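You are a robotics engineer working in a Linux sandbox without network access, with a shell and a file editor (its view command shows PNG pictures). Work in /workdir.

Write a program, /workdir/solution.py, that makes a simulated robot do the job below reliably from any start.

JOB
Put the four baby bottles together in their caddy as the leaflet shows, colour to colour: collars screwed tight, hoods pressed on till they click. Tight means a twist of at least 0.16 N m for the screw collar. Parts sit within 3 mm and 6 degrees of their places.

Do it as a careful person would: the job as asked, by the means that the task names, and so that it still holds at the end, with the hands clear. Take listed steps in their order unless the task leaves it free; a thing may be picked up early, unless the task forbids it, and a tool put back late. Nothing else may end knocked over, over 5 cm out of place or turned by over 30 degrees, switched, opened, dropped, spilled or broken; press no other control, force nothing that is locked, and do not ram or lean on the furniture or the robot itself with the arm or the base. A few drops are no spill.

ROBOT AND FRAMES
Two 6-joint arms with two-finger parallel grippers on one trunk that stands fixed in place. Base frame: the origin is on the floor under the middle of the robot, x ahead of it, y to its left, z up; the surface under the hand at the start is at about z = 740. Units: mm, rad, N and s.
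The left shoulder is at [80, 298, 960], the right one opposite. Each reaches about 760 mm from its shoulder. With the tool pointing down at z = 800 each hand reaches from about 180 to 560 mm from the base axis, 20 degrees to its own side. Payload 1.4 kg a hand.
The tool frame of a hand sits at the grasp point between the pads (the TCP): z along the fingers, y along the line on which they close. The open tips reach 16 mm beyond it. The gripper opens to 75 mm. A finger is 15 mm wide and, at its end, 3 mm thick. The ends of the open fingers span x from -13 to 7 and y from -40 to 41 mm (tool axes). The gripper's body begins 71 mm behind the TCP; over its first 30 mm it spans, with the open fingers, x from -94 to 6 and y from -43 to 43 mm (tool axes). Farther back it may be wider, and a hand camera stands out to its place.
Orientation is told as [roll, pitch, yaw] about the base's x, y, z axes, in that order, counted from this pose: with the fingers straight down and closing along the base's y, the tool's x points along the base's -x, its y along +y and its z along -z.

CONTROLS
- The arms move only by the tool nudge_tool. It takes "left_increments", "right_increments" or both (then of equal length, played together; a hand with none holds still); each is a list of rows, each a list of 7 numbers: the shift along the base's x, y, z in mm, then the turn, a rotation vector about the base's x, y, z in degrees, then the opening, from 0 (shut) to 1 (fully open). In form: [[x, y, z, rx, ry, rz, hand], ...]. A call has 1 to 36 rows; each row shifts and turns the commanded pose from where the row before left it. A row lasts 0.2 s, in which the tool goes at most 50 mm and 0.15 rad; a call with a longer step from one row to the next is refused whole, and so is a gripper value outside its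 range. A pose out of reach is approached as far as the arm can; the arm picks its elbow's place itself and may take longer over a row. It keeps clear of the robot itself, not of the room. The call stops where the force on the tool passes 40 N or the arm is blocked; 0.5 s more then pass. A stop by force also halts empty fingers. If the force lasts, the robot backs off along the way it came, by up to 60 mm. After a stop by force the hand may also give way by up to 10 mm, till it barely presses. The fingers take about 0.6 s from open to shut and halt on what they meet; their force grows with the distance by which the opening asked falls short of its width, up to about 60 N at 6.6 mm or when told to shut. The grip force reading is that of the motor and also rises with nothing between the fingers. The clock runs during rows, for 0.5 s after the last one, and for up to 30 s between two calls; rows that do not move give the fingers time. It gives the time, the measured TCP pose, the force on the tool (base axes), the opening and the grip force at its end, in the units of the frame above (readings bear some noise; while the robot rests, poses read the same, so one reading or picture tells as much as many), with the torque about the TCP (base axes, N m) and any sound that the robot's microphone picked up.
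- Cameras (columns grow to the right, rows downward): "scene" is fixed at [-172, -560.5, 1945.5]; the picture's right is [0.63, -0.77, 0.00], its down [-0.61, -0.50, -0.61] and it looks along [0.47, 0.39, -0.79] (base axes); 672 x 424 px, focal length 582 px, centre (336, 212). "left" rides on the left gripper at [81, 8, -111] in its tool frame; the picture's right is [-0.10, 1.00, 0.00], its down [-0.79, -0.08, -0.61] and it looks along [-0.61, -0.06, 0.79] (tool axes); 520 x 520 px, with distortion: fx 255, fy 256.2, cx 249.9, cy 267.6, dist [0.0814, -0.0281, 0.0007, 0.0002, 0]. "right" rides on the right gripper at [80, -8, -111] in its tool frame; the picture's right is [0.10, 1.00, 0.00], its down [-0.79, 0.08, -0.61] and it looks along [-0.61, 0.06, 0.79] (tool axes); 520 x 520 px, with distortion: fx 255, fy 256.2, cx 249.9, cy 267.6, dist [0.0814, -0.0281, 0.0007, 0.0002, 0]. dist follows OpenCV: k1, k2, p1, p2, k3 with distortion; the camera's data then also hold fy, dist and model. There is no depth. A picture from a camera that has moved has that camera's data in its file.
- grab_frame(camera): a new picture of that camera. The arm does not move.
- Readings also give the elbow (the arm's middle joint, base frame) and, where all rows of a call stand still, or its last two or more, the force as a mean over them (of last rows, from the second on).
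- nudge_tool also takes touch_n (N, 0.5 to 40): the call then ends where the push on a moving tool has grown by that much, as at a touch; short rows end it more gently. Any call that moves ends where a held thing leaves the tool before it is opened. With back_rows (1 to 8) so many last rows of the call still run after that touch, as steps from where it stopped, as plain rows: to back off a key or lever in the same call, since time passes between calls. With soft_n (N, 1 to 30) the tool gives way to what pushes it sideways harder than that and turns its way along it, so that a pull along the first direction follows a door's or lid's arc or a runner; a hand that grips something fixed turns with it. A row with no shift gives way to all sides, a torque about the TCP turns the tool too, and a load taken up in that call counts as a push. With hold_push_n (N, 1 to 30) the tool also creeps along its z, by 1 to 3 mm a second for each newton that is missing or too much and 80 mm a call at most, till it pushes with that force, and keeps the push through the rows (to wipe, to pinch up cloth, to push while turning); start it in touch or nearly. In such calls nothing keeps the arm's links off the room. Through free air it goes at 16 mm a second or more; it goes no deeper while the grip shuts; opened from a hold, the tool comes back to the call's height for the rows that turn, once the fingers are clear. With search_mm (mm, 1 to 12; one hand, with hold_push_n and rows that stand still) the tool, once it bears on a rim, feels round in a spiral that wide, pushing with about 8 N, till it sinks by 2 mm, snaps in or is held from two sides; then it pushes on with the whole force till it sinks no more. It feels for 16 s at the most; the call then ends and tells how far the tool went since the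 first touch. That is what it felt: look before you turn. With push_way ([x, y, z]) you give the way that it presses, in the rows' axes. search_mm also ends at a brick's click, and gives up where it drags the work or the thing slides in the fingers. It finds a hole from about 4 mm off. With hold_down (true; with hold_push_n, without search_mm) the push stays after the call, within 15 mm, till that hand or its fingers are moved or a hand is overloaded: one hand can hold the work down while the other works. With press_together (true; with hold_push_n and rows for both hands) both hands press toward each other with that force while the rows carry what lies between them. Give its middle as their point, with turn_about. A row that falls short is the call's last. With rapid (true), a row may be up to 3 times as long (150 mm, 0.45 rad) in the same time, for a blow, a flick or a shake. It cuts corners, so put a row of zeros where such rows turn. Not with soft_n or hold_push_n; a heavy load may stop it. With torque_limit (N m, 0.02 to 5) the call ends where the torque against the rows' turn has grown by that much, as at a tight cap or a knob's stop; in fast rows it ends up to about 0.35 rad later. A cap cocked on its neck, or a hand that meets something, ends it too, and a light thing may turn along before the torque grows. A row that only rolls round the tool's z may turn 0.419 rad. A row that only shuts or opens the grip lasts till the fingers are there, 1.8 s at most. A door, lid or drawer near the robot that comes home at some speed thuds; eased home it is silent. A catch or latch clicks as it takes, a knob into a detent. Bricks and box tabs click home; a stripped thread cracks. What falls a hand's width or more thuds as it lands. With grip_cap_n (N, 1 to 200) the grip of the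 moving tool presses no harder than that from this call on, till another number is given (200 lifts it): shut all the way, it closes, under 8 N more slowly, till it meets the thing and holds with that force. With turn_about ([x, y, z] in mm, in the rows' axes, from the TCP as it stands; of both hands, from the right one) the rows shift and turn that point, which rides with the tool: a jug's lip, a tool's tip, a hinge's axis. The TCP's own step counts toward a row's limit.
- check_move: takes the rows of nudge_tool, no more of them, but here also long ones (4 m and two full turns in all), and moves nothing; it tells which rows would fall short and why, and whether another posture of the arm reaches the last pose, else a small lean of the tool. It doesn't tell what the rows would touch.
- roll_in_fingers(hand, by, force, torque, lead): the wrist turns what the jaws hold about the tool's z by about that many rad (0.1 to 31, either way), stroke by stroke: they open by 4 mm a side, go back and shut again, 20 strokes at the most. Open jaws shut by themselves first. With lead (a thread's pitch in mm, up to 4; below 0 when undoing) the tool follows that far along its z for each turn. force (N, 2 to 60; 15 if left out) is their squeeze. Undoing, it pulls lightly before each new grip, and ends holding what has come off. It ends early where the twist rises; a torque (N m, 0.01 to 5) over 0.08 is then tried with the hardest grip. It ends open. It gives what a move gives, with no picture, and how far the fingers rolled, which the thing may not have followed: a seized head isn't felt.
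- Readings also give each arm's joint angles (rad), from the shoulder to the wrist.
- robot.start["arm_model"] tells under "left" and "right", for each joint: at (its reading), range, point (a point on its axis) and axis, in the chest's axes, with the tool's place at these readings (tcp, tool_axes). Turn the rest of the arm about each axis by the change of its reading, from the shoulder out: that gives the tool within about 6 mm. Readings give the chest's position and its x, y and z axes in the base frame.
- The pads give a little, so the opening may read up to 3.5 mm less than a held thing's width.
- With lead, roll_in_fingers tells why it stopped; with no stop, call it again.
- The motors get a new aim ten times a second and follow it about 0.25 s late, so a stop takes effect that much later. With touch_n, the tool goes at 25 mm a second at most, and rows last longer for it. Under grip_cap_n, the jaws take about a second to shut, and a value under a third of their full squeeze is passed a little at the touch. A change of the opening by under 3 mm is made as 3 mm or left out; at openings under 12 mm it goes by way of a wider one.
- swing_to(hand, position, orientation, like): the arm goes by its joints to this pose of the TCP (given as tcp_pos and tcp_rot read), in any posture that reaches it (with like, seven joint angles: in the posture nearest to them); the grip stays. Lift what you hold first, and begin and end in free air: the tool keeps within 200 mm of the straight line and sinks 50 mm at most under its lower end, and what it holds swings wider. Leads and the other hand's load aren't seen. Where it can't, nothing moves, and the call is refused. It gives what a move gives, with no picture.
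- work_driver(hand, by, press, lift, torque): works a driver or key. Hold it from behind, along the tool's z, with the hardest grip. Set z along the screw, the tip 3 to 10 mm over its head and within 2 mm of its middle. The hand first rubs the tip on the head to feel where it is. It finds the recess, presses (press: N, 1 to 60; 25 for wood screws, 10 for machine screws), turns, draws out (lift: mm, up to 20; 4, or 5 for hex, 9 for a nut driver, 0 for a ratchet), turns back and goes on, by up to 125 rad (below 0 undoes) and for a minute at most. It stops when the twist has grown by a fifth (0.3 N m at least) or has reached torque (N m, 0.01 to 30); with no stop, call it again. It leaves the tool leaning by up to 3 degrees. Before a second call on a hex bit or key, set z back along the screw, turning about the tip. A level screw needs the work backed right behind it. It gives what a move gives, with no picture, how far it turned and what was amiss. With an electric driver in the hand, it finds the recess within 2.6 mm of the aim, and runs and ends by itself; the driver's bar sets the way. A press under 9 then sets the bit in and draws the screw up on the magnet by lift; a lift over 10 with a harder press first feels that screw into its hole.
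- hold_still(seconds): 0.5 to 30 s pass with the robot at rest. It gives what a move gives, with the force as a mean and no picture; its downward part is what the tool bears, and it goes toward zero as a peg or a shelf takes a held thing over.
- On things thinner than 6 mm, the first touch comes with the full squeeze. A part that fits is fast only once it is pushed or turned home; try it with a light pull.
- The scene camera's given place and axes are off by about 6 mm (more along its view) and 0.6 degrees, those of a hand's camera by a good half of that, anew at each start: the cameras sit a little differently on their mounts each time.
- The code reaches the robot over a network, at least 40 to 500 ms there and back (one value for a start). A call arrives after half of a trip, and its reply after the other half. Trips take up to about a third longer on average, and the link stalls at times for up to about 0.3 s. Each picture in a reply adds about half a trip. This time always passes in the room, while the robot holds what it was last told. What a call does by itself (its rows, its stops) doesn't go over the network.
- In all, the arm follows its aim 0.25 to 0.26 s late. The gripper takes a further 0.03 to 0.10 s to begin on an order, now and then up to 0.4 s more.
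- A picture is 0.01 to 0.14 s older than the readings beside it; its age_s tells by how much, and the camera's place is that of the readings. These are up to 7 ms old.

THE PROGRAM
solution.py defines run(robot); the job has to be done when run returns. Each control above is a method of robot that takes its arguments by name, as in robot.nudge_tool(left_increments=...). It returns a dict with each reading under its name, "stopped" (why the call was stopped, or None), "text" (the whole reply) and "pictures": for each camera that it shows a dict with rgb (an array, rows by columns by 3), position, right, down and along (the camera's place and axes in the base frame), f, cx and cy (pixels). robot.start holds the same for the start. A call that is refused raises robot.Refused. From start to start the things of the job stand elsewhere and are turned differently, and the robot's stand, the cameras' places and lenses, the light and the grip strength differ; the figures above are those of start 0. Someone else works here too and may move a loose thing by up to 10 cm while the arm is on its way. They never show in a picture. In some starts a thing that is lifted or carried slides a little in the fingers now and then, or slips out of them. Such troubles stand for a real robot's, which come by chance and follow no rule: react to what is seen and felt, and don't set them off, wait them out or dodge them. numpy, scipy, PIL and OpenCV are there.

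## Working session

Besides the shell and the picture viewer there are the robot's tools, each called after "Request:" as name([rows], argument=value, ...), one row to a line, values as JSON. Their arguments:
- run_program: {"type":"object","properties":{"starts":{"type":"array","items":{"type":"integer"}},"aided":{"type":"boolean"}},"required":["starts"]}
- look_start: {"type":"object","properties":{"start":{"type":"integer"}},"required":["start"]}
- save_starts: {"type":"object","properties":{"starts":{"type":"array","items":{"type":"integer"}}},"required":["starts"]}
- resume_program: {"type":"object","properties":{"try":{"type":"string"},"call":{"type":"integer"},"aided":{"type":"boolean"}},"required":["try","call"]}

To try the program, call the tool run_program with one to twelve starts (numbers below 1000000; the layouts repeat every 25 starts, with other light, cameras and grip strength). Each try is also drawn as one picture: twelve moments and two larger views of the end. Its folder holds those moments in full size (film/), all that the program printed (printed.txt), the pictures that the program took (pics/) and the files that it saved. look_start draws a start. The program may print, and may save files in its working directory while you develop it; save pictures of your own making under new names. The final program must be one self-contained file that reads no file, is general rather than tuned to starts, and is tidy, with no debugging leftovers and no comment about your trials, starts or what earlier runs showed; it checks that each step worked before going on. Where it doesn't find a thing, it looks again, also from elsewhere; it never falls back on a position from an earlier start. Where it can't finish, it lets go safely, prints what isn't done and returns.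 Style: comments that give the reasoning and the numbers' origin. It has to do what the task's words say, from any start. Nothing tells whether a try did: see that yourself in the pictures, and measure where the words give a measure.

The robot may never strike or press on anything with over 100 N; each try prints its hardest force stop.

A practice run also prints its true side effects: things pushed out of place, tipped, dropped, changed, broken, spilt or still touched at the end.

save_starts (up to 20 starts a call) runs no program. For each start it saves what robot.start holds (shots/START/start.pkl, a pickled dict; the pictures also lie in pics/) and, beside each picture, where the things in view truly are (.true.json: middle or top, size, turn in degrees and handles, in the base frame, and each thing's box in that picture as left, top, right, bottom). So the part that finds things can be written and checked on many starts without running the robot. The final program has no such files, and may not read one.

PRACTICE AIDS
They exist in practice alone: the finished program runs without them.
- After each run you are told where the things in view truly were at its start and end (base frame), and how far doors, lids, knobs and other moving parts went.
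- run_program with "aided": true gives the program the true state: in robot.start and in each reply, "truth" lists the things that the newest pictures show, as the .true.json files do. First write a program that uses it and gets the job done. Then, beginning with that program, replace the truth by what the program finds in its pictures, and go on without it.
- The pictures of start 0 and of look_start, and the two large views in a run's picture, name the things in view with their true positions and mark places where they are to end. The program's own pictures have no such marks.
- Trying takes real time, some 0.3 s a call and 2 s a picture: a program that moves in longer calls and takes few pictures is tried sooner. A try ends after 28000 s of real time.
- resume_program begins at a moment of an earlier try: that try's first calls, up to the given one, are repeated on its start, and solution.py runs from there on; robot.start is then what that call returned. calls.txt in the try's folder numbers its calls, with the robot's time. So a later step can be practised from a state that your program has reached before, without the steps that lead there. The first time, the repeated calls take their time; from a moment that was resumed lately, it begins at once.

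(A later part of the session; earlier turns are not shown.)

```bash
cd /workdir && wc -l src/*.py && cat src/8_job.py
```

```text
   217 src/1_base.py
   395 src/2_vision.py
   504 src/3_map.py
   215 src/4_room.py
   227 src/5_arm.py
   232 src/6_plan.py
   461 src/7_bench.py
   585 src/8_job.py
  2836 total

# --------------------------------------------------------------------------- the job

CUP = Grip(13, (-24, 66), 75, 64.2, 50)
HANDLE = Grip(62, (36, 72), 75, 53.5, 50)           # a bottle in its cup, by the clear part and past all that is on it
RACK_TOP = Grip(67, (-18, 36), 75, 45, 30)          # across the rack's top plate
HOOK = Grip(-7.5, (-114, -66, 66, 114), 0, 0, 10, 16, fits=False)   # the shut fingers' tip, about a level axis
BAND = Grip(3, (-24, 48), 68, 52.5, 60)             # the collar's knurled band
TIPS = Grip(50.4, (-12, 48), 0, 0, 10, 16)          # shut fingers 3 mm over the hood's flat top
CLOCKWISE = -np.radians(np.arange(0, 360, 4))
TIGHT, CLICKED = 89.5, 100.5                        # heights over the bottle's foot of a collar and a hood that are home
TWIST = .17                                         # N m; the job asks for 0.16
PITCH = 3.8                                         # mm; the collar sinks by 5.5 mm on its way
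RUN_DOWN = 600                                      # degrees; a collar goes down its thread in some 525
COMPASS = about(2, np.arange(12) * np.pi / 6)[..., 0]
STEPS = ("bottle", "vent", "teat", "collar", "hood")


class Stroke:
    """A turn of a collar by one arm, in one lean, while it presses down."""

    def __init__(self, choices, lean, spins, press):
        self.side, self.lean, self.spins, self.press = choices.side, lean, spins, press
        self.backs, self.degrees = choices.back[lean, spins], 4 * (len(spins) - 1)

    def tools(self, collar):
        return BAND.tools(collar.position, UP, CLOCKWISE[self.spins])[self.lean]


class Job(Bench):
    """The leaflet's steps."""

    def __init__(self, robot):
        super().__init__(robot)
        self.done = {colour: [] for colour in COLOURS}
        self.nearer = 0                             # mm; how much nearer than usual the cups are wanted
        self.slides = 0                             # of the caddy; each one has to gain more than the one before

    def open_seats(self, kind):
        return [colour for colour in COLOURS if kind not in self.done[colour]]

    def parts(self, kind):
        """One loose part for each open seat of this kind, as far as they are known."""
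        if kind in ("vent", "teat"):
            return self.loose(kind)[:len(self.open_seats(kind))]
        return [body for colour in self.open_seats(kind) for body in self.loose(kind, colour)[:1]]

    def complete(self, *kinds):
        return all(len(self.parts(kind)) == len(self.open_seats(kind)) for kind in kinds)

    def attempt(self, step, *arguments, tries=20):
        """Repeat a step till it says that it is done.  A move that goes well counts as a quarter of a try."""
        self.shunned.clear()
        while tries > 0:
            try:
                self.planned = None
                self.recover()
                if step(*arguments):
                    return
                tries -= .25
            except (Trouble, self.robot.Refused) as trouble:
                print(f"Trying again: {trouble}.")
                tries -= 1
                # Where no plan was found at all, those that went wrong before get another chance.
                self.shunned[:] = [] if self.planned is None else self.shunned + [self.planned]
        raise Trouble("too many tries went wrong")

    def line_up(self):
        """Any two cups give the caddy's row.  Keep the cups on the best such row, and add guesses for its gaps."""
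        cups, rows = self.loose("cup"), []
        for a, b in combinations(cups, 2):
            steps = COLOURS.index(b.colour) - COLOURS.index(a.colour)
            if steps and abs(norm(b.position - a.position) / abs(steps) - SPACING) < 6:
                rows.append({colour: a.position + (b.position - a.position) * (step - COLOURS.index(a.colour)) / steps
                             for step, colour in enumerate(COLOURS)})
        if not rows:
            return False
        row = max(rows, key=lambda row: sum(cup.seen for cup in cups if norm(cup.position - row[cup.colour]) < 15))
        for colour, place in row.items():
            alike = [body for body in self.world.bodies if body.colour == colour]
            there = [body for body in alike if norm(body.position - place) < 20]
            cup = max((body for body in there if body.kind == "cup"), key=lambda body: body.seen, default=None)
            for body in alike:                      # the cups start empty, and there is one of each colour
                if body is not cup and (body in there or body.kind == "cup"):
                    self.world.remove(body)
            if not cup:
                self.world.add(Body("cup", colour, place, UP), spread(4, .4, .004))
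        return True

    def find_all(self):
        self.line_up()
        self.search(lambda: self.complete("cup", *STEPS), least=3)
        if not (self.line_up() and self.complete("cup")):
            raise Trouble("the caddy was not found")
        self.cups.update({cup.colour: cup for cup in self.parts("cup")})
        self.home = self.caddy()
        footprint(plate_of(self.home), self.ground.plates)
        self.ground.outline_things()
        self.rack_home = self.ground.rack
        return True

    # ---- the caddy

    def at_home(self, caddy, slack=0):
        """The job lets a thing end 5 cm and 30 degrees from its place; the slack takes up half of the margin."""
        distance, angle = gap(caddy, self.home)
        return (distance < 42.5 + 3.5 * slack) & (angle < np.radians(24.5 + 2.5 * slack))

    def best_slide(self, goals, further=lambda goal, blockers: 0):
        """The best place for the caddy, of its own and these, and the parts that stand in its way there.

        A bottle spins in its cup unless it is pressed down with some 24 N, which an arm gives up to
        550 mm from its shoulder.  A slide that has to be undone at the end is the last resort.
        """
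        caddy, cups = self.caddy(), np.array([cup.position for cup in self.cups.values()])
        goals = np.array([caddy, *goals])
        moved = apply(goals @ inverse(caddy), cups)
        far = np.min([norm(moved[..., :2] - shoulder[:2]) for shoulder in SHOULDER.values()], 0).max(1) + self.nearer
        slide = norm(moved - cups).max(1)
        stays = np.arange(len(goals)) == 0
        cost = (np.maximum(far[:, None] - (500, 535, 548), 0) @ (1, 2, 6) + .1 * slide + (20 + 8 * self.slides) * ~stays
                + 60 * ~self.at_home(goals, stays) + np.maximum(gap(goals, self.home)[0] - 45, 0))
        fixed, rim = distance_to((self.ground.heights() > 0) | ~self.ground.table), rim_of(PLATE)
        others = {b: b.points() for b in self.world.bodies if b not in self.stacks()}
        best = cost[0] + further(caddy, []), caddy, []
        for index in np.argsort(cost[1:]) + 1:
            if cost[index] >= best[0]:
                break
            way = between(caddy, goals[index], 4)
            if fixed[cells_of(apply(way, rim))].min() < min(10, fixed[cells_of(apply(caddy, rim))].min()):
                continue
            blockers = [b for b, points in others.items()
                        if (abs(apply(inverse(way), points)[..., :2]) < PLATE[:2] + 8).all(-1).any()]
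            total = cost[index] + sum(3 if b.kind == "bottle" else 8 for b in blockers)
            if total < best[0]:
                best = min(best, (total + further(goals[index], blockers), goals[index], blockers), key=lambda each: each[0])
        return best[1:]

    def move_caddy(self, goal, blockers):
        """Set aside one of the parts in the caddy's way, or else slide it.  False if nothing is moved."""
        if blockers:
            self.set_aside(min(blockers, key=lambda body: self.source(body).cost.min()), swept(self.caddy(), goal, 12))
            return True
        return not np.array_equal(goal, self.caddy()) and self.slide_caddy(goal)

    def tows(self, lengths):
        """Where the caddy gets when any one of its bottles is shifted by one of these lengths, any way."""
        shifts = np.vstack([length * COMPASS for length in lengths])
        return np.vstack([towed(self.caddy(), cup.position, shifts) for cup in self.cups.values()])

    def bring_caddy(self):
        """One move towards having the caddy near enough to press on.  True once no move is worth it."""
        if not self.open_seats("bottle"):
            return not self.move_caddy(*self.best_slide(self.tows(range(20, 141, 10))))
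        goals = [pose(about(2, angle) @ self.home[:3, :3], self.home[:3, 3] + (x, y, 0))
                 for x in range(-150, 1, 6) for y in range(-42, 43, 6) for angle in np.radians(np.arange(-24, 25, 2))]
        return not self.move_caddy(*self.best_slide(goals))

    def shift_caddy(self, body):
        """One move towards getting a part out from behind the bottles.  False if no move is worth it."""
        def fetching(goal, blockers):
            return np.inf if body in blockers else 15 * self.with_caddy(goal).source(body, *blockers).cost.min()

        caddy, stacks = self.caddy(), self.stacks()
        if body in stacks or not self.source(body, *stacks).cost.min() + RELAY < self.source(body).cost.min():
            return False
        goal, blockers = self.best_slide(self.tows((35, 70, 110)), fetching)
        if not self.move_caddy(goal, blockers):
            return False
        if not blockers:                            # at once, before the caddy is brought back
            self.set_aside(body, swept(caddy, self.caddy(), 40))
        return True

    def return_caddy(self):
        if self.at_home(self.caddy(), 1):
            return True
        goals = self.tows(range(20, 141, 10))
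        if not self.slide_caddy(goals[np.hypot(*gap(goals, self.home) * np.array([[1], [100]])).argmin()]):
            raise Trouble("the caddy cannot be put back")
        return False

    def slide_caddy(self, goal):
        """Slide the caddy by an empty cup, which turns it at will, or else by a bottle.  False if no arm can."""
        caddy, offers = self.caddy(), []
        after = self.room(*self.stacks())
        for cup in self.cups.values():
            motion, before = goal @ inverse(caddy), self.room(cup)
            end, grip, extra = apply(motion, cup.position[None])[0], CUP, norm(cup.position - caddy[:3, 3]) / 60
            if cup.kind == "bottle":
                distance, angle = gap(towed(caddy, cup.position, end - cup.position), goal)
                motion, grip, extra = pose(np.eye(3), end - cup.position), HANDLE, 10 + (distance + 100 * angle) / 3
            for side in SIDE:
                here = Choices(self.world, before, side, grip, cup.position, UP)
                there = Choices(self.world, after, side, grip, end, UP, spins=SPINS + turn_of(motion[:3, :3])[2])
                cost = here.cost + there.cost + extra
                best = np.unravel_index(cost.argmin(), cost.shape)
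                offers.append((cost[best], side, cup, grip, motion, here.tools[best], here.back[best], there.back[best]))
        cost, side, cup, grip, motion, tool, back, away = min(offers, key=lambda offer: offer[0])
        if cost == np.inf:
            return False
        arm = self.use(side)
        arm.opening = grip.opening
        self.approach(arm, cup, tool, back)
        arm.shut(grip.force)
        if abs(arm.width - grip.width) > 4:
            raise Trouble("the caddy is not in the fingers")
        start, self.slides = arm.tool, self.slides + 1
        try:
            arm.haul(motion @ start)
        finally:
            moved = levelled(arm.tool @ inverse(start), cup.position)
            if grip is HANDLE:
                moved = towed(caddy, cup.position, apply(moved, cup.position[None])[0] - cup.position) @ inverse(caddy)
            self.world.move(self.stacks(), moved, spread(4, 0, 0, .03 if grip is CUP else .08))
        arm.relax()
        arm.open(grip.opening)
        arm.back = away
        arm.leave()
        self.find_caddy()
        return True

    # ---- the rack

    def shift_rack(self, body):
        """One move towards having the rack where the hand gets at this part.  False if no move is worth it.

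        It stays within 38 mm and 22 degrees of its place, so it need not be put back.
        """
        rack, home, least = self.ground.rack, self.rack_home, self.source(body).cost.min() - RELAY
        if least < 0 or norm(self.ground.off_rack(body.position[None])[0]) > 160:
            return False
        others = {b: b.points() for b in self.world.bodies if norm((b.position - rack[:3, 3])[:2]) < 300}
        fixed, rim = distance_to((self.ground.board > 0) | footprint(plate_of(self.caddy())) | ~self.ground.table), rim_of(RACK_FOOT)
        fetching = {b: np.inf if b is body or b.placed else RELAY + self.source(b).cost.min() for b in others}

        def beside(racks, points):
            return (abs(apply(inverse(racks), points)[..., :2]) - RACK_FOOT[:2]).max(-1).min()

        best = None
        for angle in np.radians((0, -11, 11, -22, 22)):
            for shift in 38 * COMPASS:
                goal = pose(about(2, angle) @ home[:3, :3], home[:3, 3] + shift)
                way = between(rack, goal, 4)
                blockers = [b for b, points in others.items() if beside(way, points) < min(8, beside(rack, points) - 1)]
                cost = abs(angle) + sum(fetching[b] for b in blockers)
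                if cost < least and fixed[cells_of(apply(way, rim))].min() >= min(10, fixed[cells_of(apply(rack, rim))].min()):
                    cost += self.with_rack(goal).source(body, *blockers).cost.min()
                    if cost < least:
                        least, best = cost, (goal, blockers)
        if best is None:
            return False
        goal, blockers = best
        if blockers:
            self.set_aside(min(blockers, key=fetching.get), widened(footprint(apply(np.array([rack, goal]), rim)), 40))
            return True
        return self.move_rack(goal)

    def move_rack(self, goal):
        """Lift the rack a little by the middle of its top plate and set it down at the goal.  False if no arm can."""
        rack, room, offers = self.ground.rack, self.with_rack(np.eye(4)).room(), []
        for side in SIDE:
            here, there = (Choices(self.world, room, side, RACK_TOP, place[:3, 3], UP, [8 * UP],
                                   turn_of(place[:3, :3])[2] + np.array([0, np.pi])) for place in (rack, goal))
            cost = here.cost + there.cost
            best = np.unravel_index(cost.argmin(), cost.shape)
            offers.append((cost[best], side, here.tools[best], there.tools[best]))
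        cost, side, tool, end = min(offers, key=lambda offer: offer[0])
        if cost == np.inf:
            return False
        arm = self.use(side)
        arm.opening, self.planned = RACK_TOP.opening, tool
< truncated lines 282-308 >
... / 2 * UP, (rise + 6) * UP], base)

    def lying_on(self, kind, colour):
        place = self.cups[colour].position + SEATS[kind].height * UP
        return [b for b in self.loose(kind) if norm(b.position - place) < 20]

    def seated(self, body, colour, tilt=5):
        """Whether a part is on its seat.  Level and low enough, it is round or in the part below, which centres it."""
        off = body.position - self.cups[colour].position - SEATS[body.kind].height * UP
        lowest = -8 if body.kind == "collar" else -3.5
        return norm(off[:2]) < 4.5 and lowest < off[2] < 2.3 and body.axis[2] > np.cos(np.radians(tilt))

    def found_seated(self, kind):
        """Try whether a missing part has fallen home, where it does not stand out from the colours round it."""
        for colour in self.open_seats(kind):
            own = {"vent": "blue", "teat": "tan"}.get(kind, colour)
            if not self.complete(kind) and not self.lying_on(kind, colour) and not (own == colour and self.loose(kind, own)):
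                guess = Body(kind, own, self.cups[colour].position + SEATS[kind].height * UP, UP)
                self.inspect(self.world.add(guess, spread(1.5, 1.5, .03)).position)
                if guess.seen < 2:
                    self.world.remove(guess)
        return self.complete(kind)

    def merge(self, body, colour, height):
        """From now on the part is one body with its bottle.  What it hides is no longer looked for."""
        self.done[colour].append(body.kind)
        if body.kind == "bottle":
            self.world.remove(self.cups[colour])
            body.placed, self.cups[colour] = True, body
            body.layers.append(("cup", colour, -height))
            return
        self.world.remove(body)
        hidden, stack = {"teat": "vent", "hood": "teat"}.get(body.kind), self.cups[colour]
        stack.layers = [layer for layer in stack.layers if layer[0] != hidden] + [(body.kind, body.colour, height)]

    def fit(self, kind):
        """One move towards having a part of this kind on each bottle.  True once all four are there."""
        self.ground.outline_things()
        for colour in self.open_seats(kind):
            for body in self.lying_on(kind, colour):
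                if body.seen < 4 and not self.seated(body, colour, 2.5):
                    self.inspect(body.position, kind)
                if body not in self.world.bodies:
                    return False
                if self.seated(body, colour) or kind == "hood" and (kind, colour) in self.snapped:
                    if self.caddy_ready or kind not in ("collar", "hood"):
                        self.merge(body, colour, self.finish(body))
                        return False
        colours = self.open_seats(kind)
        if not colours:
            return True
        if self.complete(kind):                     # a later part that the map lacks could be run into
            self.search(lambda: self.complete(*STEPS), most=4)
        if not self.complete(kind):
            if not (self.search(lambda: self.complete(kind), kind) or self.found_seated(kind)):
                raise Trouble(f"a {kind} is missing")
            return False
        if not self.caddy_ready:
            self.caddy_ready = self.bring_caddy()
            return False
        bodies = self.parts(kind)
        for body in bodies:
            if body.tipped:
                if not (self.shift_rack(body) or self.shift_caddy(body)):
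                    self.stand_up(body)
                return False
        sources, seats = [self.source(body) for body in bodies], [self.seat(kind, colour) for colour in colours]
        fitting = np.array([[body.colour in (colour, "blue", "tan") and self.lying_on(kind, colour) in ([], [body])
                             for colour in colours] for body in bodies])
        for stops in ([], None):
            if stops is None:
                stops = self.stops(bodies[0])
            ways = [[cheapest(source, [seat], stops) for seat in seats] for source in sources]
            costs = np.array([[way[0] for way in row] for row in ways])
            pairs = zip(*linear_sum_assignment(np.where(fitting, np.minimum(costs, 60 if stops else 3 * RELAY), 1000)))
            row, column = min(pairs, key=lambda pair: costs[pair])
            if costs[row, column] < 2 * RELAY:
                break
        if self.shift_rack(bodies[row]) or self.shift_caddy(bodies[row]):
            return False
        if costs[row, column] == np.inf:
            self.make_room(bodies[row], colours[column], stops)
        else:
            self.carry(bodies[row], sources[row], ways[row][column][1])
        return False

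    def make_room(self, body, colour, stops):
        """No grip brings a part: set aside a neighbour that is in the way, draw the part nearer, or look again."""
        def cost(*without):
            return cheapest(self.source(body, *without), [self.seat(body.kind, colour, *without)], stops)[0]

        places = np.array([body.position, self.cups[colour].position])
        others = {b: norm((places - b.position)[:, :2]).min() for b in self.world.bodies
                  if b is not body and not b.placed and b.seen >= 2}
        others = {b: distance / 50 + self.source(b).cost.min() for b, distance in others.items() if distance < 160}
        if cost(*(b for b in others if others[b] < np.inf)) < np.inf:
            self.set_aside(min(others, key=lambda b: others[b] + min(cost(b), 30)),
                           distance_to(footprint(places[:1]) | footprint(places[1:])) < 130)
        elif not (body.kind == "collar" and body.upright and self.drag(body)):
            self.inspect(body.position, body.kind)
            raise Trouble(f"there is no way to bring the {body.colour} {body.kind}")

    def drag(self, collar):
        """Draw a collar nearer with a fingertip in its hole.  False if there is no way.

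        To reach farther than a grip can, the hand has to lie so flat that its camera must be at the side.
        """
        room, offers = self.room(collar), []
        dip = -17 * UP                              # from 9 mm over the hole, till the finger's flank lies on its rim
        for side, shoulder in SHOULDER.items():
            inward = unit((shoulder - collar.position) * (1, 1, 0))
            for way in about(2, np.radians(np.arange(-45, 46, 15))) @ inward:
                for shift in np.outer((50, 75, 100), way):
                    if room.distance(collar.position + np.linspace(0, 1, 9)[:, None] * shift).min() < RADIUS["collar"]:
                        continue
                    choices = Choices(self.world, room, side, HOOK, collar.position + 26 * UP - 5 * way, cross(way, UP),
                                      [dip, dip + shift / 2, dip + shift], np.radians(np.arange(0, 360, 3)))
                    best = np.unravel_index(choices.cost.argmin(), choices.cost.shape)
                    after = Station(self.world, room, GRIPS["collar"], collar.position + shift, UP, [20 * UP]).cost.min()
                    offers.append((choices.cost[best] + min(after, 10), side, shift, choices.tools[best], choices.back[best]))
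        cost, *way = min(offers, key=lambda offer: offer[0], default=[np.inf])
        if cost == np.inf:
            return False
        side, shift, tool, back = way
        arm = self.use(side)
        arm.opening = 0.0
        tool = self.approach(arm, collar, tool, back)
        for step in dip, dip + shift + 8 * unit(shift):
            arm.line(shifted(tool, step), 4)
        collar.position = collar.position + shift
        self.world.loosen(collar, collar.rest_spread(8))
        arm.back = STANDOFF * UP
        arm.leave()
        self.look(arm)
        return True

    # ---- screwing and pressing

    def stroke(self, collar, presses, least, most):
        """The longest clockwise stroke between these degrees, under the first of these presses that allows one."""
        room = self.room(collar, *self.beneath(collar.position))
        sunk = [-6 * UP]                            # the hand sinks under the press
        both_arms = [Choices(self.world, room, side, BAND, collar.position, UP, sunk, CLOCKWISE) for side in SIDE]
        for press in presses:
            offers = []
            for choices in both_arms:
                cost = np.where(most_press(choices.side, choices.q) >= press, choices.cost, np.inf)
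                cost = np.where(cost < 5, cost, np.inf)
                for degrees in range(most, least - 1, -12):
                    spins = (np.arange(len(CLOCKWISE))[:, None] + np.arange(degrees // 4 + 1)) % len(CLOCKWISE)
                    total = 12 * cost[:, spins].mean(2) - degrees
                    lean, first = np.unravel_index(total.argmin(), total.shape)
                    offers.append((total[lean, first], choices, lean, spins[first]))
            total, choices, lean, spins = min(offers, key=lambda offer: offer[0])
            if total < np.inf:
                return Stroke(choices, lean, spins, press)
        raise Trouble(f"no arm can turn the {collar.colour} collar")

    def twist(self, arm, collar, stroke, **options):
        """Shut, press, turn and let go.  Gives why the turn stopped, if it did."""
        tools = stroke.tools(collar)
        arm.settle(tools[0], step=4)
        arm.shut(BAND.force)
        if abs(arm.width - BAND.width) > 2.5:
            raise Trouble(f"the {collar.colour} collar is not rightly in the fingers")
        path = arm.joints(tools @ inverse(tools[0]) @ arm.tool) - arm.q
        stop = arm.follow([arm.q] * 4, np.linspace(0, stroke.press, 5)[1:])
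        # Counted from where the press has left the joints: the links give some 6 mm, which takes a tenth off it.
        stop = stop or arm.follow(arm.q + path[1:], stroke.press, **options)
        if not stop:
            arm.follow([arm.q] * 3, np.linspace(stroke.press, 0, 4)[1:])
            arm.relax()
        arm.open(BAND.opening)
        arm.back = stroke.backs[gap(tools, arm.tool)[1].argmin()]
        bottle = self.cups[collar.colour]
        collar.turned += stroke.degrees * (not stop)
        height = (collar.position - bottle.position) @ bottle.axis - PITCH * stroke.degrees / 360
        self.world.loosen(bottle, spread(1, 0, 0))
        self.world.attach(collar, bottle, max(height, TIGHT), spread(.5, 1.2, .01))
        return stop

    def begin(self, collar, stroke):
        arm = self.use(stroke.side)
        arm.opening = BAND.opening
        self.approach(arm, collar, stroke.tools(collar)[0], stroke.backs[0])
        return arm

    def rewind(self, arm, collar, stroke):
        """Take the open fingers back round the collar."""
        tools = stroke.tools(collar)
        arm.must(arm.follow(arm.joints(tools[gap(tools, arm.tool)[1].argmin()::-2])))
        arm.back = stroke.backs[0]
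        self.look(arm)

    def screw(self, collar):
        """Run the collar down and tighten it.

        The bottle turns along in its cup at about 0.0085 N m for each newton of press.  So 24 N
        leave the collar at 0.2 N m, and no stroke can strip the thread.
        """
        if collar.turned < RUN_DOWN:
            stroke = self.stroke(collar, (12,), 36, 180)
            arm = self.begin(collar, stroke)
            while True:
                arm.must(self.twist(arm, collar, stroke))
                if collar.turned >= RUN_DOWN:
                    break
                self.rewind(arm, collar, stroke)
            arm.leave()
        stroke = self.stroke(collar, range(27, 19, -1), 36, 60)
        arm, tight = self.begin(collar, stroke), False
        for count in range(6):                      # two strokes to tighten, then others to feel that it holds
            if count:
                self.rewind(arm, collar, stroke)
            stop = self.twist(arm, collar, stroke, **({"torque_limit": TWIST} if count > 1 else {}))
            tight = "torque" in (stop or "")
            if tight:
                break
            if "blocked" in (stop or ""):           # the press was more than the arm can give here
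                stroke.press -= 1.5
            else:
                arm.must(stop)
        arm.leave()
        self.look(arm)
        if not tight:
            raise Trouble(f"the {collar.colour} collar does not get tight")
        return TIGHT

    def click(self, hood):
        """Press the hood with the shut fingers till it is heard to snap on, which takes some 18 N."""
        room, offers = self.room(hood, *self.beneath(hood.position)), []
        for side in SIDE:
            choices = Choices(self.world, room, side, TIPS, hood.position, UP)
            press = np.minimum(np.nan_to_num(most_press(side, choices.q)), 28)
            best = np.unravel_index((choices.cost - press).argmin(), press.shape)
            offers.append((choices.cost[best] - press[best], side, press[best], choices.tools[best], choices.back[best]))
        cost, side, press, tool, back = min(offers, key=lambda offer: offer[0])
        if cost == np.inf:
            raise Trouble(f"no arm can press the {hood.colour} hood")
        arm = self.use(side)
        arm.opening = 0.0
        tool = self.approach(arm, hood, tool, back)
        arm.line(shifted(tool, -4.5 * UP), 2)
        arm.follow([arm.q] * 12, np.linspace(0, press, 13)[1:])
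        arm.follow([arm.q] * 3, np.linspace(press, 0, 4)[1:])
        arm.leave()
        self.world.loosen(hood, spread(1, 1.5, .01))
        self.look(arm)
        if arm.handled not in self.snapped:
            raise Trouble(f"the {hood.colour} hood did not click")
        return CLICKED

    def finish(self, body):
        """Do what a part on its seat still needs.  Gives its height there."""
        if body.kind not in ("collar", "hood"):
            return SEATS[body.kind].height
        try:
            height = self.screw(body) if body.kind == "collar" else self.click(body)
        except Trouble:                             # a nearer caddy allows a harder press; three failures are worth a slide
            self.nearer, self.caddy_ready = self.nearer + 8, False
            raise
        self.nearer = 0
        return height

    def work(self):
        self.survey()
        self.attempt(self.find_all, tries=4)
        for kind in STEPS:
            self.attempt(self.fit, kind)
        self.attempt(self.return_caddy, tries=6)

    def withdraw(self):
        for arm in self.arms.values():
            arm.park(self.room())
        return True


def run(robot):
    job = Job(robot)
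    for task in job.work, lambda: job.attempt(job.withdraw, tries=4):   # done or not, the hands end empty and clear
        try:
            task()
        except Trouble as trouble:
            print(f"Giving up: {trouble}.")
    for colour in COLOURS:
        missing = [kind for kind in STEPS if kind not in job.done[colour]]
        if missing:
            print(f"Not done on the {colour} bottle: {', '.join(missing)}.")
```

```bash
cd /workdir && sed -n 280,312p src/8_job.py; cat src/7_bench.py
```

```text
        if abs(arm.width - RACK_TOP.width) > 4:
            raise Trouble("the rack is not in the fingers")
        try:
            for place in shifted(tool, 7 * UP), shifted(end, 7 * UP), end:
                arm.line(place, 3)
        finally:
            self.ground.rack = levelled(arm.tool @ inverse(tool), rack[:3, 3]) @ rack
        arm.relax()
        arm.open(RACK_TOP.opening)
        arm.leave()
        self.find_rack()
        return True

    # ---- the parts

    def seat(self, kind, colour, *without):
        base, (height, rise, _, _) = self.cups[colour], SEATS[kind]
        room = self.room(*self.beneath(base.position), *self.lying_on(kind, colour), *without)
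        return Station(self.world, room, GRIPS[kind], base.position + height * UP, UP, [rise / 2 * UP, (rise + 6) * UP], base)

    def lying_on(self, kind, colour):
        place = self.cups[colour].position + SEATS[kind].height * UP
        return [b for b in self.loose(kind) if norm(b.position - place) < 20]

    def seated(self, body, colour, tilt=5):
        """Whether a part is on its seat.  Level and low enough, it is round or in the part below, which centres it."""
        off = body.position - self.cups[colour].position - SEATS[body.kind].height * UP
        lowest = -8 if body.kind == "collar" else -3.5
        return norm(off[:2]) < 4.5 and lowest < off[2] < 2.3 and body.axis[2] > np.cos(np.radians(tilt))

    def found_seated(self, kind):
        """Try whether a missing part has fallen home, where it does not stand out from the colours round it."""
        for colour in self.open_seats(kind):

# --------------------------------------------------------------------------- looking and fetching

def lookout(side, heading, reach, height, tilt, roll):
    """The posture for a hand so far from its shoulder, leant outward and rolled (degrees; arrays too)."""
    heading, tilt, roll = np.radians([SIDE[side] * heading, tilt, SIDE[side] * roll])
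    facing = about(2, heading)
    place = SHOULDER[side] * (1, 1, 0) + facing[..., 0] * np.expand_dims(reach, -1) + UP * np.expand_dims(height, -1)
    return solve_chain(side, pose(facing @ about(1, -tilt) @ about(2, roll) @ DOWN, place))


# A near and a far arc of overlapping pictures cover all that an arm can reach.
SWEEP = [(35, 230, 960, 0, 0), (-10, 230, 960, 0, 20), (-50, 300, 995, 0, 0), (-50, 420, 980, 10, -30),
         (-25, 490, 960, 20, 30), (-10, 360, 990, 5, -50), (10, 470, 960, 20, -20), (30, 420, 980, 10, 40)]
LOOKOUTS = np.reshape(np.meshgrid(np.arange(-60, 49, 18), (250, 330, 410, 490), 990, (0, 15, 30), np.arange(-90, 91, 45)), (5, -1))
LATTICE = np.stack(np.meshgrid(*(np.arange(a, b, 25) for a, b in WORK_AREA.T), TABLE + 15), -1).reshape(-1, 3)

# A part that catches on a rim is lifted and tried again: in the middle, then round it.
ASIDES = np.array([(0, 0, 0), (0, 0, 0), (2, 0, 0), (-2, 0, 0), (0, 2, 0), (0, -2, 0), *(2.6 * CORNERS)])
# Where someone may have put the caddy, seen from where it was: up to 10 cm away, and turned.
CADDY_MOVES = np.array([pose(about(2, angle), np.array([x, y, 0])) for angle in np.radians(np.arange(-45, 46, 3))
                        for x in range(-114, 115, 6) for y in range(-114, 115, 6) if np.hypot(x, y) < 120])


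class Bench:
    """The table as the robot knows it, and how a part is found, taken and put down."""

    def __init__(self, robot):
        self.robot, self.world, self.ground = robot, Map(dict(MOUNT)), Ground()
        self.planned, self.shunned = None, []       # the tool's pose being worked towards; those that led to trouble
        self.snapped = set()                        # the parts that were heard to snap home
        self.arms = {side: Arm(robot, side, self.world, self.snapped) for side in SIDE}
        self.cups, self.lenses = self.world.cups, {}
        self.home = self.rack_home = None           # where the caddy and the rack stood before the robot moved them
        self.rack_lost = False
        self.caddy_ready = False                    # whether it stands near enough to work on
        self.doubt = np.ones(len(LATTICE))          # how likely an unknown part is at each lattice point

    def caddy(self):
        return caddy_pose(np.array([self.cups[colour].position for colour in COLOURS]))

    def room(self, *without):
        bodies = [body for body in self.world.bodies if body not in without]
        return Room(self.world, self.ground.heights(), bodies, self.caddy() if self.cups else None, self.shunned)

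    def with_rack(self, rack):
        """The bench as it would be with the rack at this pose."""
        bench = copy.copy(self)
        bench.ground = copy.copy(self.ground)
        bench.ground.rack = rack
        return bench

    def with_caddy(self, caddy):
        """The bench as it would be with the caddy at this pose."""
        bench, moved = copy.copy(self), {body: copy.copy(body) for body in self.stacks()}
        for body in moved.values():
            body.position = apply(caddy @ inverse(self.caddy()), body.position[None])[0]
        bench.world, bench.cups = copy.copy(self.world), {colour: moved[cup] for colour, cup in self.cups.items()}
        bench.world.bodies = [moved.get(body, body) for body in self.world.bodies]
        return bench

    def use(self, side):
        """The arm of this side, with the other one out of its way."""
        for arm in self.arms.values():
            if arm.side != side and not arm.parked:
                arm.park(self.room())
        return self.arms[side]

    # ---- looking

    def picture(self, arm):
        reply = self.robot.grab_frame(camera=arm.side)
        arm.listen(reply)
        return View(reply["pictures"][arm.side])

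    def look(self, arm, astray=None):
        view, mount, held = self.picture(arm), self.world.mounts[arm.side], []
        view.hide_fingers(mount, arm.width)
        view.in_rack = inverse(self.ground.rack) @ self.camera(arm)
        if arm.load:
            arm.load.check(view, mount, arm.width, arm.tool[2, :3], self.solids(arm.side, arm.q, view))
            held = solids_of(arm.load.body.layers, *arm.load.in_view(mount))
        was_lost = self.caddy_lost
        self.world.observe(arm.side, arm.q, view, held, astray)
        self.ground.carve(view, self.camera(arm), held + self.solids(arm.side, arm.q, view))
        if self.caddy_lost and not was_lost:
            raise Trouble("the caddy is not where it was")
        return view

    @property
    def caddy_lost(self):
        return self.world.caddy_missed >= 2

    def camera(self, arm):
        return self.world.camera(arm.side, arm.q)[0]

    def solids(self, side, q, view):
        return [solid for solids in self.world.ahead(view, self.world.camera(side, q)[0]).values() for solid in solids]

    def sees(self, body):
        return body in self.world.bodies and body.last == self.world.looks

    def in_sight(self, side, postures, points, room):
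        """How well the camera shows each point (columns) in each posture (rows): 0 for not, 1 from 300 mm."""
        view, cameras = self.lenses[side], self.world.tool(side, postures) @ self.world.mounts[side]
        own, eyes = apply(inverse(cameras), points), cameras[:, None, :3, 3]
        seen = view.shows(view.project(own)) & (own[..., 2] > 30) & (norm(own) < 480)
        for height in (35, 55, 75, 100):
            share = (TABLE + height - points[:, 2:]) / (eyes[..., 2:] - points[:, 2:])
            seen &= (room.heights[cells_of(points + share * (eyes - points))] < height) | (share[..., 0] < 0)
        return seen * np.minimum(300 / norm(own), 1.5)

    def survey(self):
        """Sweep both cameras over the table, and learn the cameras' mounts and the arms' errors."""
        shots, room = [], self.room()
        for side in SIDE:
            arm = self.use(side)
            for view in SWEEP:
                arm.travel(lookout(side, *view), room)
                shots.append((side, arm.q, self.picture(arm)))
            views = [view for _, _, view in shots[-len(SWEEP):]]
            self.world.mounts[side], self.lenses[side] = find_mount(side, views, arm.width), views[0]
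            for view in views:
                view.hide_fingers(self.world.mounts[side], arm.width)
        for _ in range(2):                          # the first pass only finds the arms' errors
            self.world.restart()
            for shot in shots:
                self.world.observe(*shot)
        for side, q, view in shots:
            self.ground.carve(view, self.world.camera(side, q)[0], self.solids(side, q, view))
        self.ground.outline_table()
        self.ground.outline_things()
        self.world.table = widened(self.ground.table, -20)
        self.doubt *= self.ground.table[cells_of(LATTICE)]
        room = self.room()
        for side, q, _ in shots:
            self.doubt[self.in_sight(side, q[None], LATTICE, room)[0] > 0] *= .3

    def suspect(self, place):
        """A part is gone from here.  It is most likely near: others move things by 10 cm at the most."""
        near = np.exp(-(norm(LATTICE[:, :2] - place[:2]) / 110) ** 2)
        self.doubt = np.maximum(self.doubt, (.03 + near) * self.ground.table[cells_of(LATTICE)])

    def look_at(self, points, weights, visited, astray=None):
        """Look at as much of these points as one picture shows, not from where it was tried.

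        Gives the arm, its picture and which points that shows.
        """
        room, offers = self.room(), []
        for arm in [arm for arm in self.arms.values() if arm.load] or self.arms.values():
            postures = lookout(arm.side, *LOOKOUTS)
            postures = postures[(margins(postures) > (.1, .1, .3, .1, .1, .1)).all(1)]
            postures = postures[room.clearance(arm.side, postures, OPEN) >= 25]
            seen = self.in_sight(arm.side, postures, points, room)
            gain = seen @ weights / (3 + abs(postures - arm.q).max(1) + arm.parked)
            for q in [arm.q] + [q for side, q in visited if side == arm.side]:
                gain *= np.minimum(abs(postures - q).max(1) / .6, 1) ** 2
            offers.append((gain.max(), arm.side, postures[gain.argmax()], seen[gain.argmax()] > 0))
        _, side, posture, seen = max(offers, key=lambda offer: offer[0])
        arm = self.use(side)
        visited += [(side, arm.q), (side, posture)]
        if not arm.load:
            arm.opening = OPEN
        arm.travel(posture, room)
        return arm, self.look(arm, astray), seen

    def search(self, found, astray=None, least=0, most=14):
        """Look from wherever most is still to be seen, till `found()` holds."""
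        visited = []
        for count in range(most):
            if count >= least and found():
                return True
            unsure = [b.position + HEIGHT[b.kind] * UP for b in self.world.bodies if b.seen < 2]
            weights = np.r_[self.doubt, np.full(len(unsure), 20 * self.doubt.max())]
            _, _, seen = self.look_at(np.vstack([LATTICE, *unsure]), weights, visited, astray)
            self.doubt[seen[:len(LATTICE)]] *= .3
        return found()

    def inspect(self, place, astray=None):
        """Look at a place from two new sides."""
        visited = []
        for _ in range(2):
            self.look_at(place + 40 * CORNERS, np.ones(4), visited, astray)

    def find_caddy(self):
        """Find the caddy after a move: the place where its colours fit best is tried, till each cup was seen."""
        cups, visited, since = list(self.cups.values()), [], self.world.looks
        places = self.caddy() @ CADDY_MOVES
        stacks = self.stacks()
        for _ in range(8):
            points = apply(self.caddy(), np.array([(x, y, 60) for x in range(-200, 201, 50) for y in (-60, 0, 60)], float))
            arm, view, _ = self.look_at(points, np.ones(len(points)), visited)
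            if sum(map(self.sees, cups)) < 2:
                motions, fit = places @ inverse(self.caddy()), 0
                for cup in cups:
                    layers = [layer for layer in cup.layers if layer[1] == cup.colour]
                    points = np.vstack(list(rings_of(layers, cup.position, cup.axis, 5))[:len(layers)]).reshape(-1, 3)
                    pixels = view.project(apply(inverse(self.camera(arm)) @ motions, points))
                    fit += view.coloured(cup.colour, pixels, .3).mean(1)    # out of sight: neither for nor against
                self.world.move(stacks, motions[fit.argmax()], spread(6, 0, 0, .05))
                for body in [b for b in self.world.bodies if b not in stacks and self.beneath(b.position)]:
                    self.world.remove(body)         # it was a moved cup, taken for something else
                self.look(arm)
                since = self.world.looks - 1
            if all(cup.last > since for cup in cups):
                footprint(plate_of(self.caddy()), self.ground.plates)
                self.caddy_ready = False
                return
        raise Trouble("the caddy was not found again")

    def find_rack(self):
        """Outline the rack anew, from many sides."""
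        points, visited = np.vstack([apply(self.ground.rack, rim_of(RACK_FOOT + (out, out, 0))) for out in (10, 70)]), []
        self.ground.forget_rack()
        weights = np.ones(len(points))
        for _ in range(6):
            weights[self.look_at(points, weights, visited)[2]] *= .3
        self.ground.outline_things()
        self.rack_lost = False

    def loose(self, kind, colour=None):
        """The parts of a kind that are not yet in place and were seen twice, the latest first."""
        bodies = [b for b in self.world.bodies if b.kind == kind and colour in (None, b.colour) and b.seen >= 2
                  and (kind == "cup" or not b.placed)]
        return sorted(bodies, key=lambda body: -body.last)

    # ---- planning

    def beneath(self, position):
        """The cup at this place with all that is in it."""
        return [b for b in self.world.bodies if b.placed and norm((b.position - position)[:2]) < 25]

    def stacks(self):
        """All that moves with the caddy."""
        return [b for b in self.world.bodies if b.placed or self.beneath(b.position) and b.position[2] > TABLE + 4]

    def way_out(self, body):
        """The shifts that get a part free of what it lies in or under."""
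        if self.beneath(body.position):
            return [SEATS[body.kind].rise * UP]
        if body.kind == "vent" and body.upright:    # it hangs in the rack, or leans on it
            return [45 * body.axis, 90 * body.axis]
        points, away = body.points(), unit(self.ground.off_rack(body.position[None])[0])
        out = next((out for out in range(0, 80, 5) if norm(self.ground.off_rack(points + out * away)).min() > 6), 0)
        return [out * away + 4 * UP, out * away + 20 * UP] if out else [20 * UP]

    def source(self, body, *without):
        room = self.room(body, *self.beneath(body.position), *without)
        place = self.world, room, grips_for(body), body.position, body.axis, self.way_out(body)
        station = Station(*place)
        if body.kind == "vent" and not body.upright and station.cost.min() > 3:
            return min([station] + [Station(*place, skew=skew) for skew in SKEWS], key=lambda each: each.cost.min())
        return station

    def stops(self, body, barred=None, tilts=None, count=18):
        """Free places on the table where this part could be set down as it lies, or at these tilts; if tilted, in 8 ways."""
        room = self.room(body)
        free = distance_to((room.heights > 0) | widened(~self.ground.table, 25) | (False if barred is None else barred))
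        places = [(x, y, TABLE) for x in range(250, 640, 15) for y in range(-570, 571, 15)]
        places = np.array([p for p in places if min(norm((p - s)[:2]) for s in SHOULDER.values()) < 580])
        # Room for the part and the fingers; the more and the nearer the middle, where both arms get, the better.
        room_left = free[cells_of(places)] - RADIUS[body.kind]
        order = np.argsort(-np.minimum(room_left, 45) + abs(places[:, 1]) / 20 + abs(places[:, 0] - 360) / 20)
        chosen = []
        for place in places[order[room_left[order] > 14]]:
            if len(chosen) < count and all(norm(place - other) > 55 for other in chosen):
                chosen.append(place)
        stations = []
        lying = [TIPPED[body.kind][0]] + [180] * int(body.axis[2] < -.95) if body.tipped else [RESTS[body.kind][0][0]]
        for tilt in tilts or lying:
            for heading in np.arange(8 if tilt % 180 else 1) * np.pi / 4:
                axis = about(2, heading) @ about(1, np.radians(tilt)) @ UP
                points = body.points((np.zeros(3), axis))
                offset = -np.r_[points.mean(0)[:2], points[:, 2].min()]
                stations += [Station(self.world, room, grips_for(body), place + offset, axis, [20 * UP])
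                             for place in chosen if free[cells_of(place + offset + points)].min() > 10]
        return stations

    # ---- taking and putting

    def approach(self, arm, body, tool, back):
        """Bring the fingers round a part, looking on the way, as someone may move it.  Gives the pose reached."""
        inside, planned, glimpses = body.in_view(tool), body.position, 0
        self.planned, arm.handled = tool, (body.kind, body.colour)
        arm.travel(arm.joints([shifted(tool, back)])[0], self.room())
        arm.back = back
        # The last look is from 3 mm higher on the part, where a small error meets neither table nor flange.
        for shift in (None, .5 * back + 3 * body.axis, 3 * body.axis):
            if shift is not None:
                arm.settle(shifted(tool, shift), 2 + norm(shift) / 20, 2.5 + norm(shift) / 20)
            view = self.look(arm)
            # What is out of sight is taken to be where it was seen last; a moved caddy shows in any look.
            glimpses += self.sees(body) or body.turned or body.placed or body.exposed(view, self.camera(arm)) < .5
            if body not in self.world.bodies or norm(body.position - planned) > 15 or shift is not None and not glimpses:
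                if not glimpses:
                    self.world.remove(body)
                self.suspect(planned)
                raise Trouble(f"the {body.colour} {body.kind} is not where it was")
            tool = aimed(tool, inside, body.position, body.axis)
        for _ in range(3):                          # a light part is easily nudged on the last millimetres
            arm.settle(tool, step=4)
            self.look(arm)
            tool = aimed(tool, inside, body.position, body.axis)
            if arm.near(tool, 2, 2.5):
                return tool
        if gap(arm.tool, tool)[0] > 7:
            raise Trouble(f"the hand does not get to the {body.colour} {body.kind}")
        return tool

    def take(self, body, source, option):
        choices, lean = source.options[option]
        arm, grip = self.use(choices.side), choices.grip
        arm.opening = choices.opening
        _, tool, back = choices.best(lean)
        self.approach(arm, body, tool, back)
        arm.shut(grip.force)
        if abs(arm.width - grip.width) > grip.slack:
            self.world.loosen(body, body.rest_spread(8))
            raise Trouble(f"the fingers closed to {arm.width:.0f} mm on the {body.colour} {body.kind}")
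        arm.load, start = Load(body, grip, arm.tool), arm.tool
        self.world.remove(body)
        arm.back = source.shifts[-1]
        for shift in source.shifts:
            arm.line(shifted(start, shift), 6)
        if arm.width < grip.width - 4.5:            # it creeps out over its taper: put it back while it is still held
            arm.line(start, 6)
            arm.load, arm.back = None, back
            self.world.add(body, body.rest_spread(8))
            raise Trouble(f"the {body.colour} {body.kind} does not hold in the fingers")
        arm.back = None
        self.look(arm)
        return arm

    def lower(self, arm, station, tool):
        """Bring the part in the hand down on a station.  False if it slid in the fingers on the way."""
        load, base, anchor = arm.load, station.base, arm.load.anchor
        height, rise, near, release = SEATS[load.body.kind] if base else (0, 20, 6, -.5)

        # A squeezed teat is 1.5 mm farther from the camera than it looks, and cocks on the vent's knob from 2 mm on.
        allowance = 1.5 * (load.body.kind == "teat") * unit(tool[:3, 0] * (1, 1, 0))

        def goal(over):                             # a seat is where the map has it now
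            place = base.position + height * UP + allowance if base else station.position
            return aimed(tool, load.inside, place + over * UP, station.axis)

        arm.travel(arm.joints([goal(rise + 6)])[0], self.room())
        self.look(arm)
        if load.anchor is not anchor:
            return False
        arm.settle(goal(rise), 2, 3)
        arm.back = rise * UP
        arm.settle(goal(near), 1.5, 3)
        for aside in ASIDES:
            for _ in range(4 if base else 0):
                self.look(arm)
                if load.anchor is not anchor:
                    return False
                if arm.near(shifted(goal(near), aside), .9, 1.7):
                    break
                arm.settle(shifted(goal(near), aside), .7, 1.4)
            if release == near:
                return True
            # No farther than the seat: pressed on it, a leaning hand gives way sideways.
            arm.line(shifted(arm.tool, (goal(release)[2, 3] - arm.tool[2, 3]) * UP), 3)
            if not base or arm.tool[2, 3] - goal(0)[2, 3] < 3:
                return True
            arm.line(shifted(arm.tool, (goal(near)[2, 3] - arm.tool[2, 3]) * UP), 4)
        arm.leave()
        self.inspect(base.position)                 # the part in the hand may have hidden its seat
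        raise Trouble(f"the {load.body.colour} {load.body.kind} does not go down on its seat")

    def put(self, arm, station):
        """Set the part in the hand down at a station, planning for the way that it truly lies in the fingers."""
        load, base = arm.load, station.base
        kind, colour = load.body.kind, load.body.colour
        for _ in range(3):
            cost, tool, back = station.way(arm)
            if cost == np.inf:
                raise Trouble(f"the {colour} {kind} cannot be put there as it lies in the fingers")
            self.planned = tool
            if self.lower(arm, station, tool):
                break
            arm.leave()
        else:
            raise Trouble(f"the {colour} {kind} keeps sliding in the fingers")
        arm.relax()
        level = base.position[2] + SEATS[kind].height if base else station.position[2]
        body, arm.load = Body(kind, colour, np.r_[apply(arm.tool, load.inside[0][None])[0, :2], level], station.axis), None
        if kind != "vent" and station.axis[2] < 1:  # it falls upright, or lies as only a tumbled part does
            body.askew = station.axis[2] < np.cos(np.radians(TIPPED[kind][1] + 1))
            body.position, body.axis = (body.position, body.axis) if body.askew else (np.r_[body.position[:2], TABLE], UP)
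        body.seen = 1
        self.world.add(body, spread(2, 2, .04) if base and kind != "bottle" else body.rest_spread(3))
        arm.open(load.grip.opening)
        arm.back = back
        arm.leave()
        self.look(arm, kind)
        if not self.sees(body):
            self.suspect(body.position)
            if kind == "teat" and body in self.world.bodies:
                self.world.remove(body)             # a cocked teat can pass for a level one where that is expected

    def put_anywhere(self, arm):
        """Set the part in the hand down on the table, as nearly as it rests as the hand can."""
        rest = RESTS[arm.load.body.kind][0][0]
        for tilt in sorted([rest, *range(12, 181, 24)], key=lambda tilt: abs(tilt - rest)):
            ways = [(stop.way(arm)[0], stop) for stop in self.stops(arm.load.body, tilts=[tilt])]
            cost, stop = min(ways, key=lambda way: way[0], default=(np.inf, None))
            if cost < np.inf:
                return self.put(arm, stop)
        raise Trouble("there is no place to set a part down")

    def carry(self, body, source, target):
        self.put(self.take(body, source, (source.cost + target.cost).argmin()), target)

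    def stand_up(self, body):
        """One move towards having a tipped part upright.  It may have to be turned round or laid on its side first."""
        source, targets, stops = self.source(body), [], self.stops(body, count=6)
        for tilt in np.linspace(0, TIPPED[body.kind][1], 4):
            targets += self.stops(body, tilts=[tilt], count=6)
            cost, first = cheapest(source, targets, stops)
            if cost < 3 * RELAY:
                break
        if cost == np.inf:
            self.inspect(body.position, body.kind)
            raise Trouble(f"there is no way to stand the {body.colour} {body.kind} up")
        self.carry(body, source, first)

    def set_aside(self, body, barred):
        source, stops = self.source(body), self.stops(body, barred)
        costs = [(source.cost + stop.cost).min() for stop in stops]
        if min(costs, default=np.inf) == np.inf:
            raise Trouble(f"the {body.colour} {body.kind} is in the way and cannot be moved")
        self.carry(body, source, stops[np.argmin(costs)])

    def recover(self):
        """After trouble: draw the hands back, and leave them empty."""
        for arm in self.arms.values():
            # A part that keeps meeting the table does not lie in the fingers as it seems to.  It is let go there.
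            if arm.load and (abs(arm.width - arm.load.grip.width) > arm.load.grip.slack + 2.5
                             or arm.load.bumps >= 2 and arm.tool[2, 3] < TABLE + HEIGHT["bottle"]):
                arm.load = None
                self.suspect(arm.tool[:3, 3])
            if not arm.load and not arm.opening:
                arm.relax()
                arm.open(arm.width + 14)
            arm.leave()
        if self.caddy_lost:
            before = self.caddy()
            try:
                self.find_caddy()
            finally:
                self.home = self.caddy() @ inverse(before) @ self.home
        if self.rack_lost:
            before = self.ground.rack
            self.find_rack()
            self.rack_home = self.ground.rack @ inverse(before) @ self.rack_home
        for arm in self.arms.values():
            if arm.load:
                self.look(arm)
                self.put_anywhere(arm)
```

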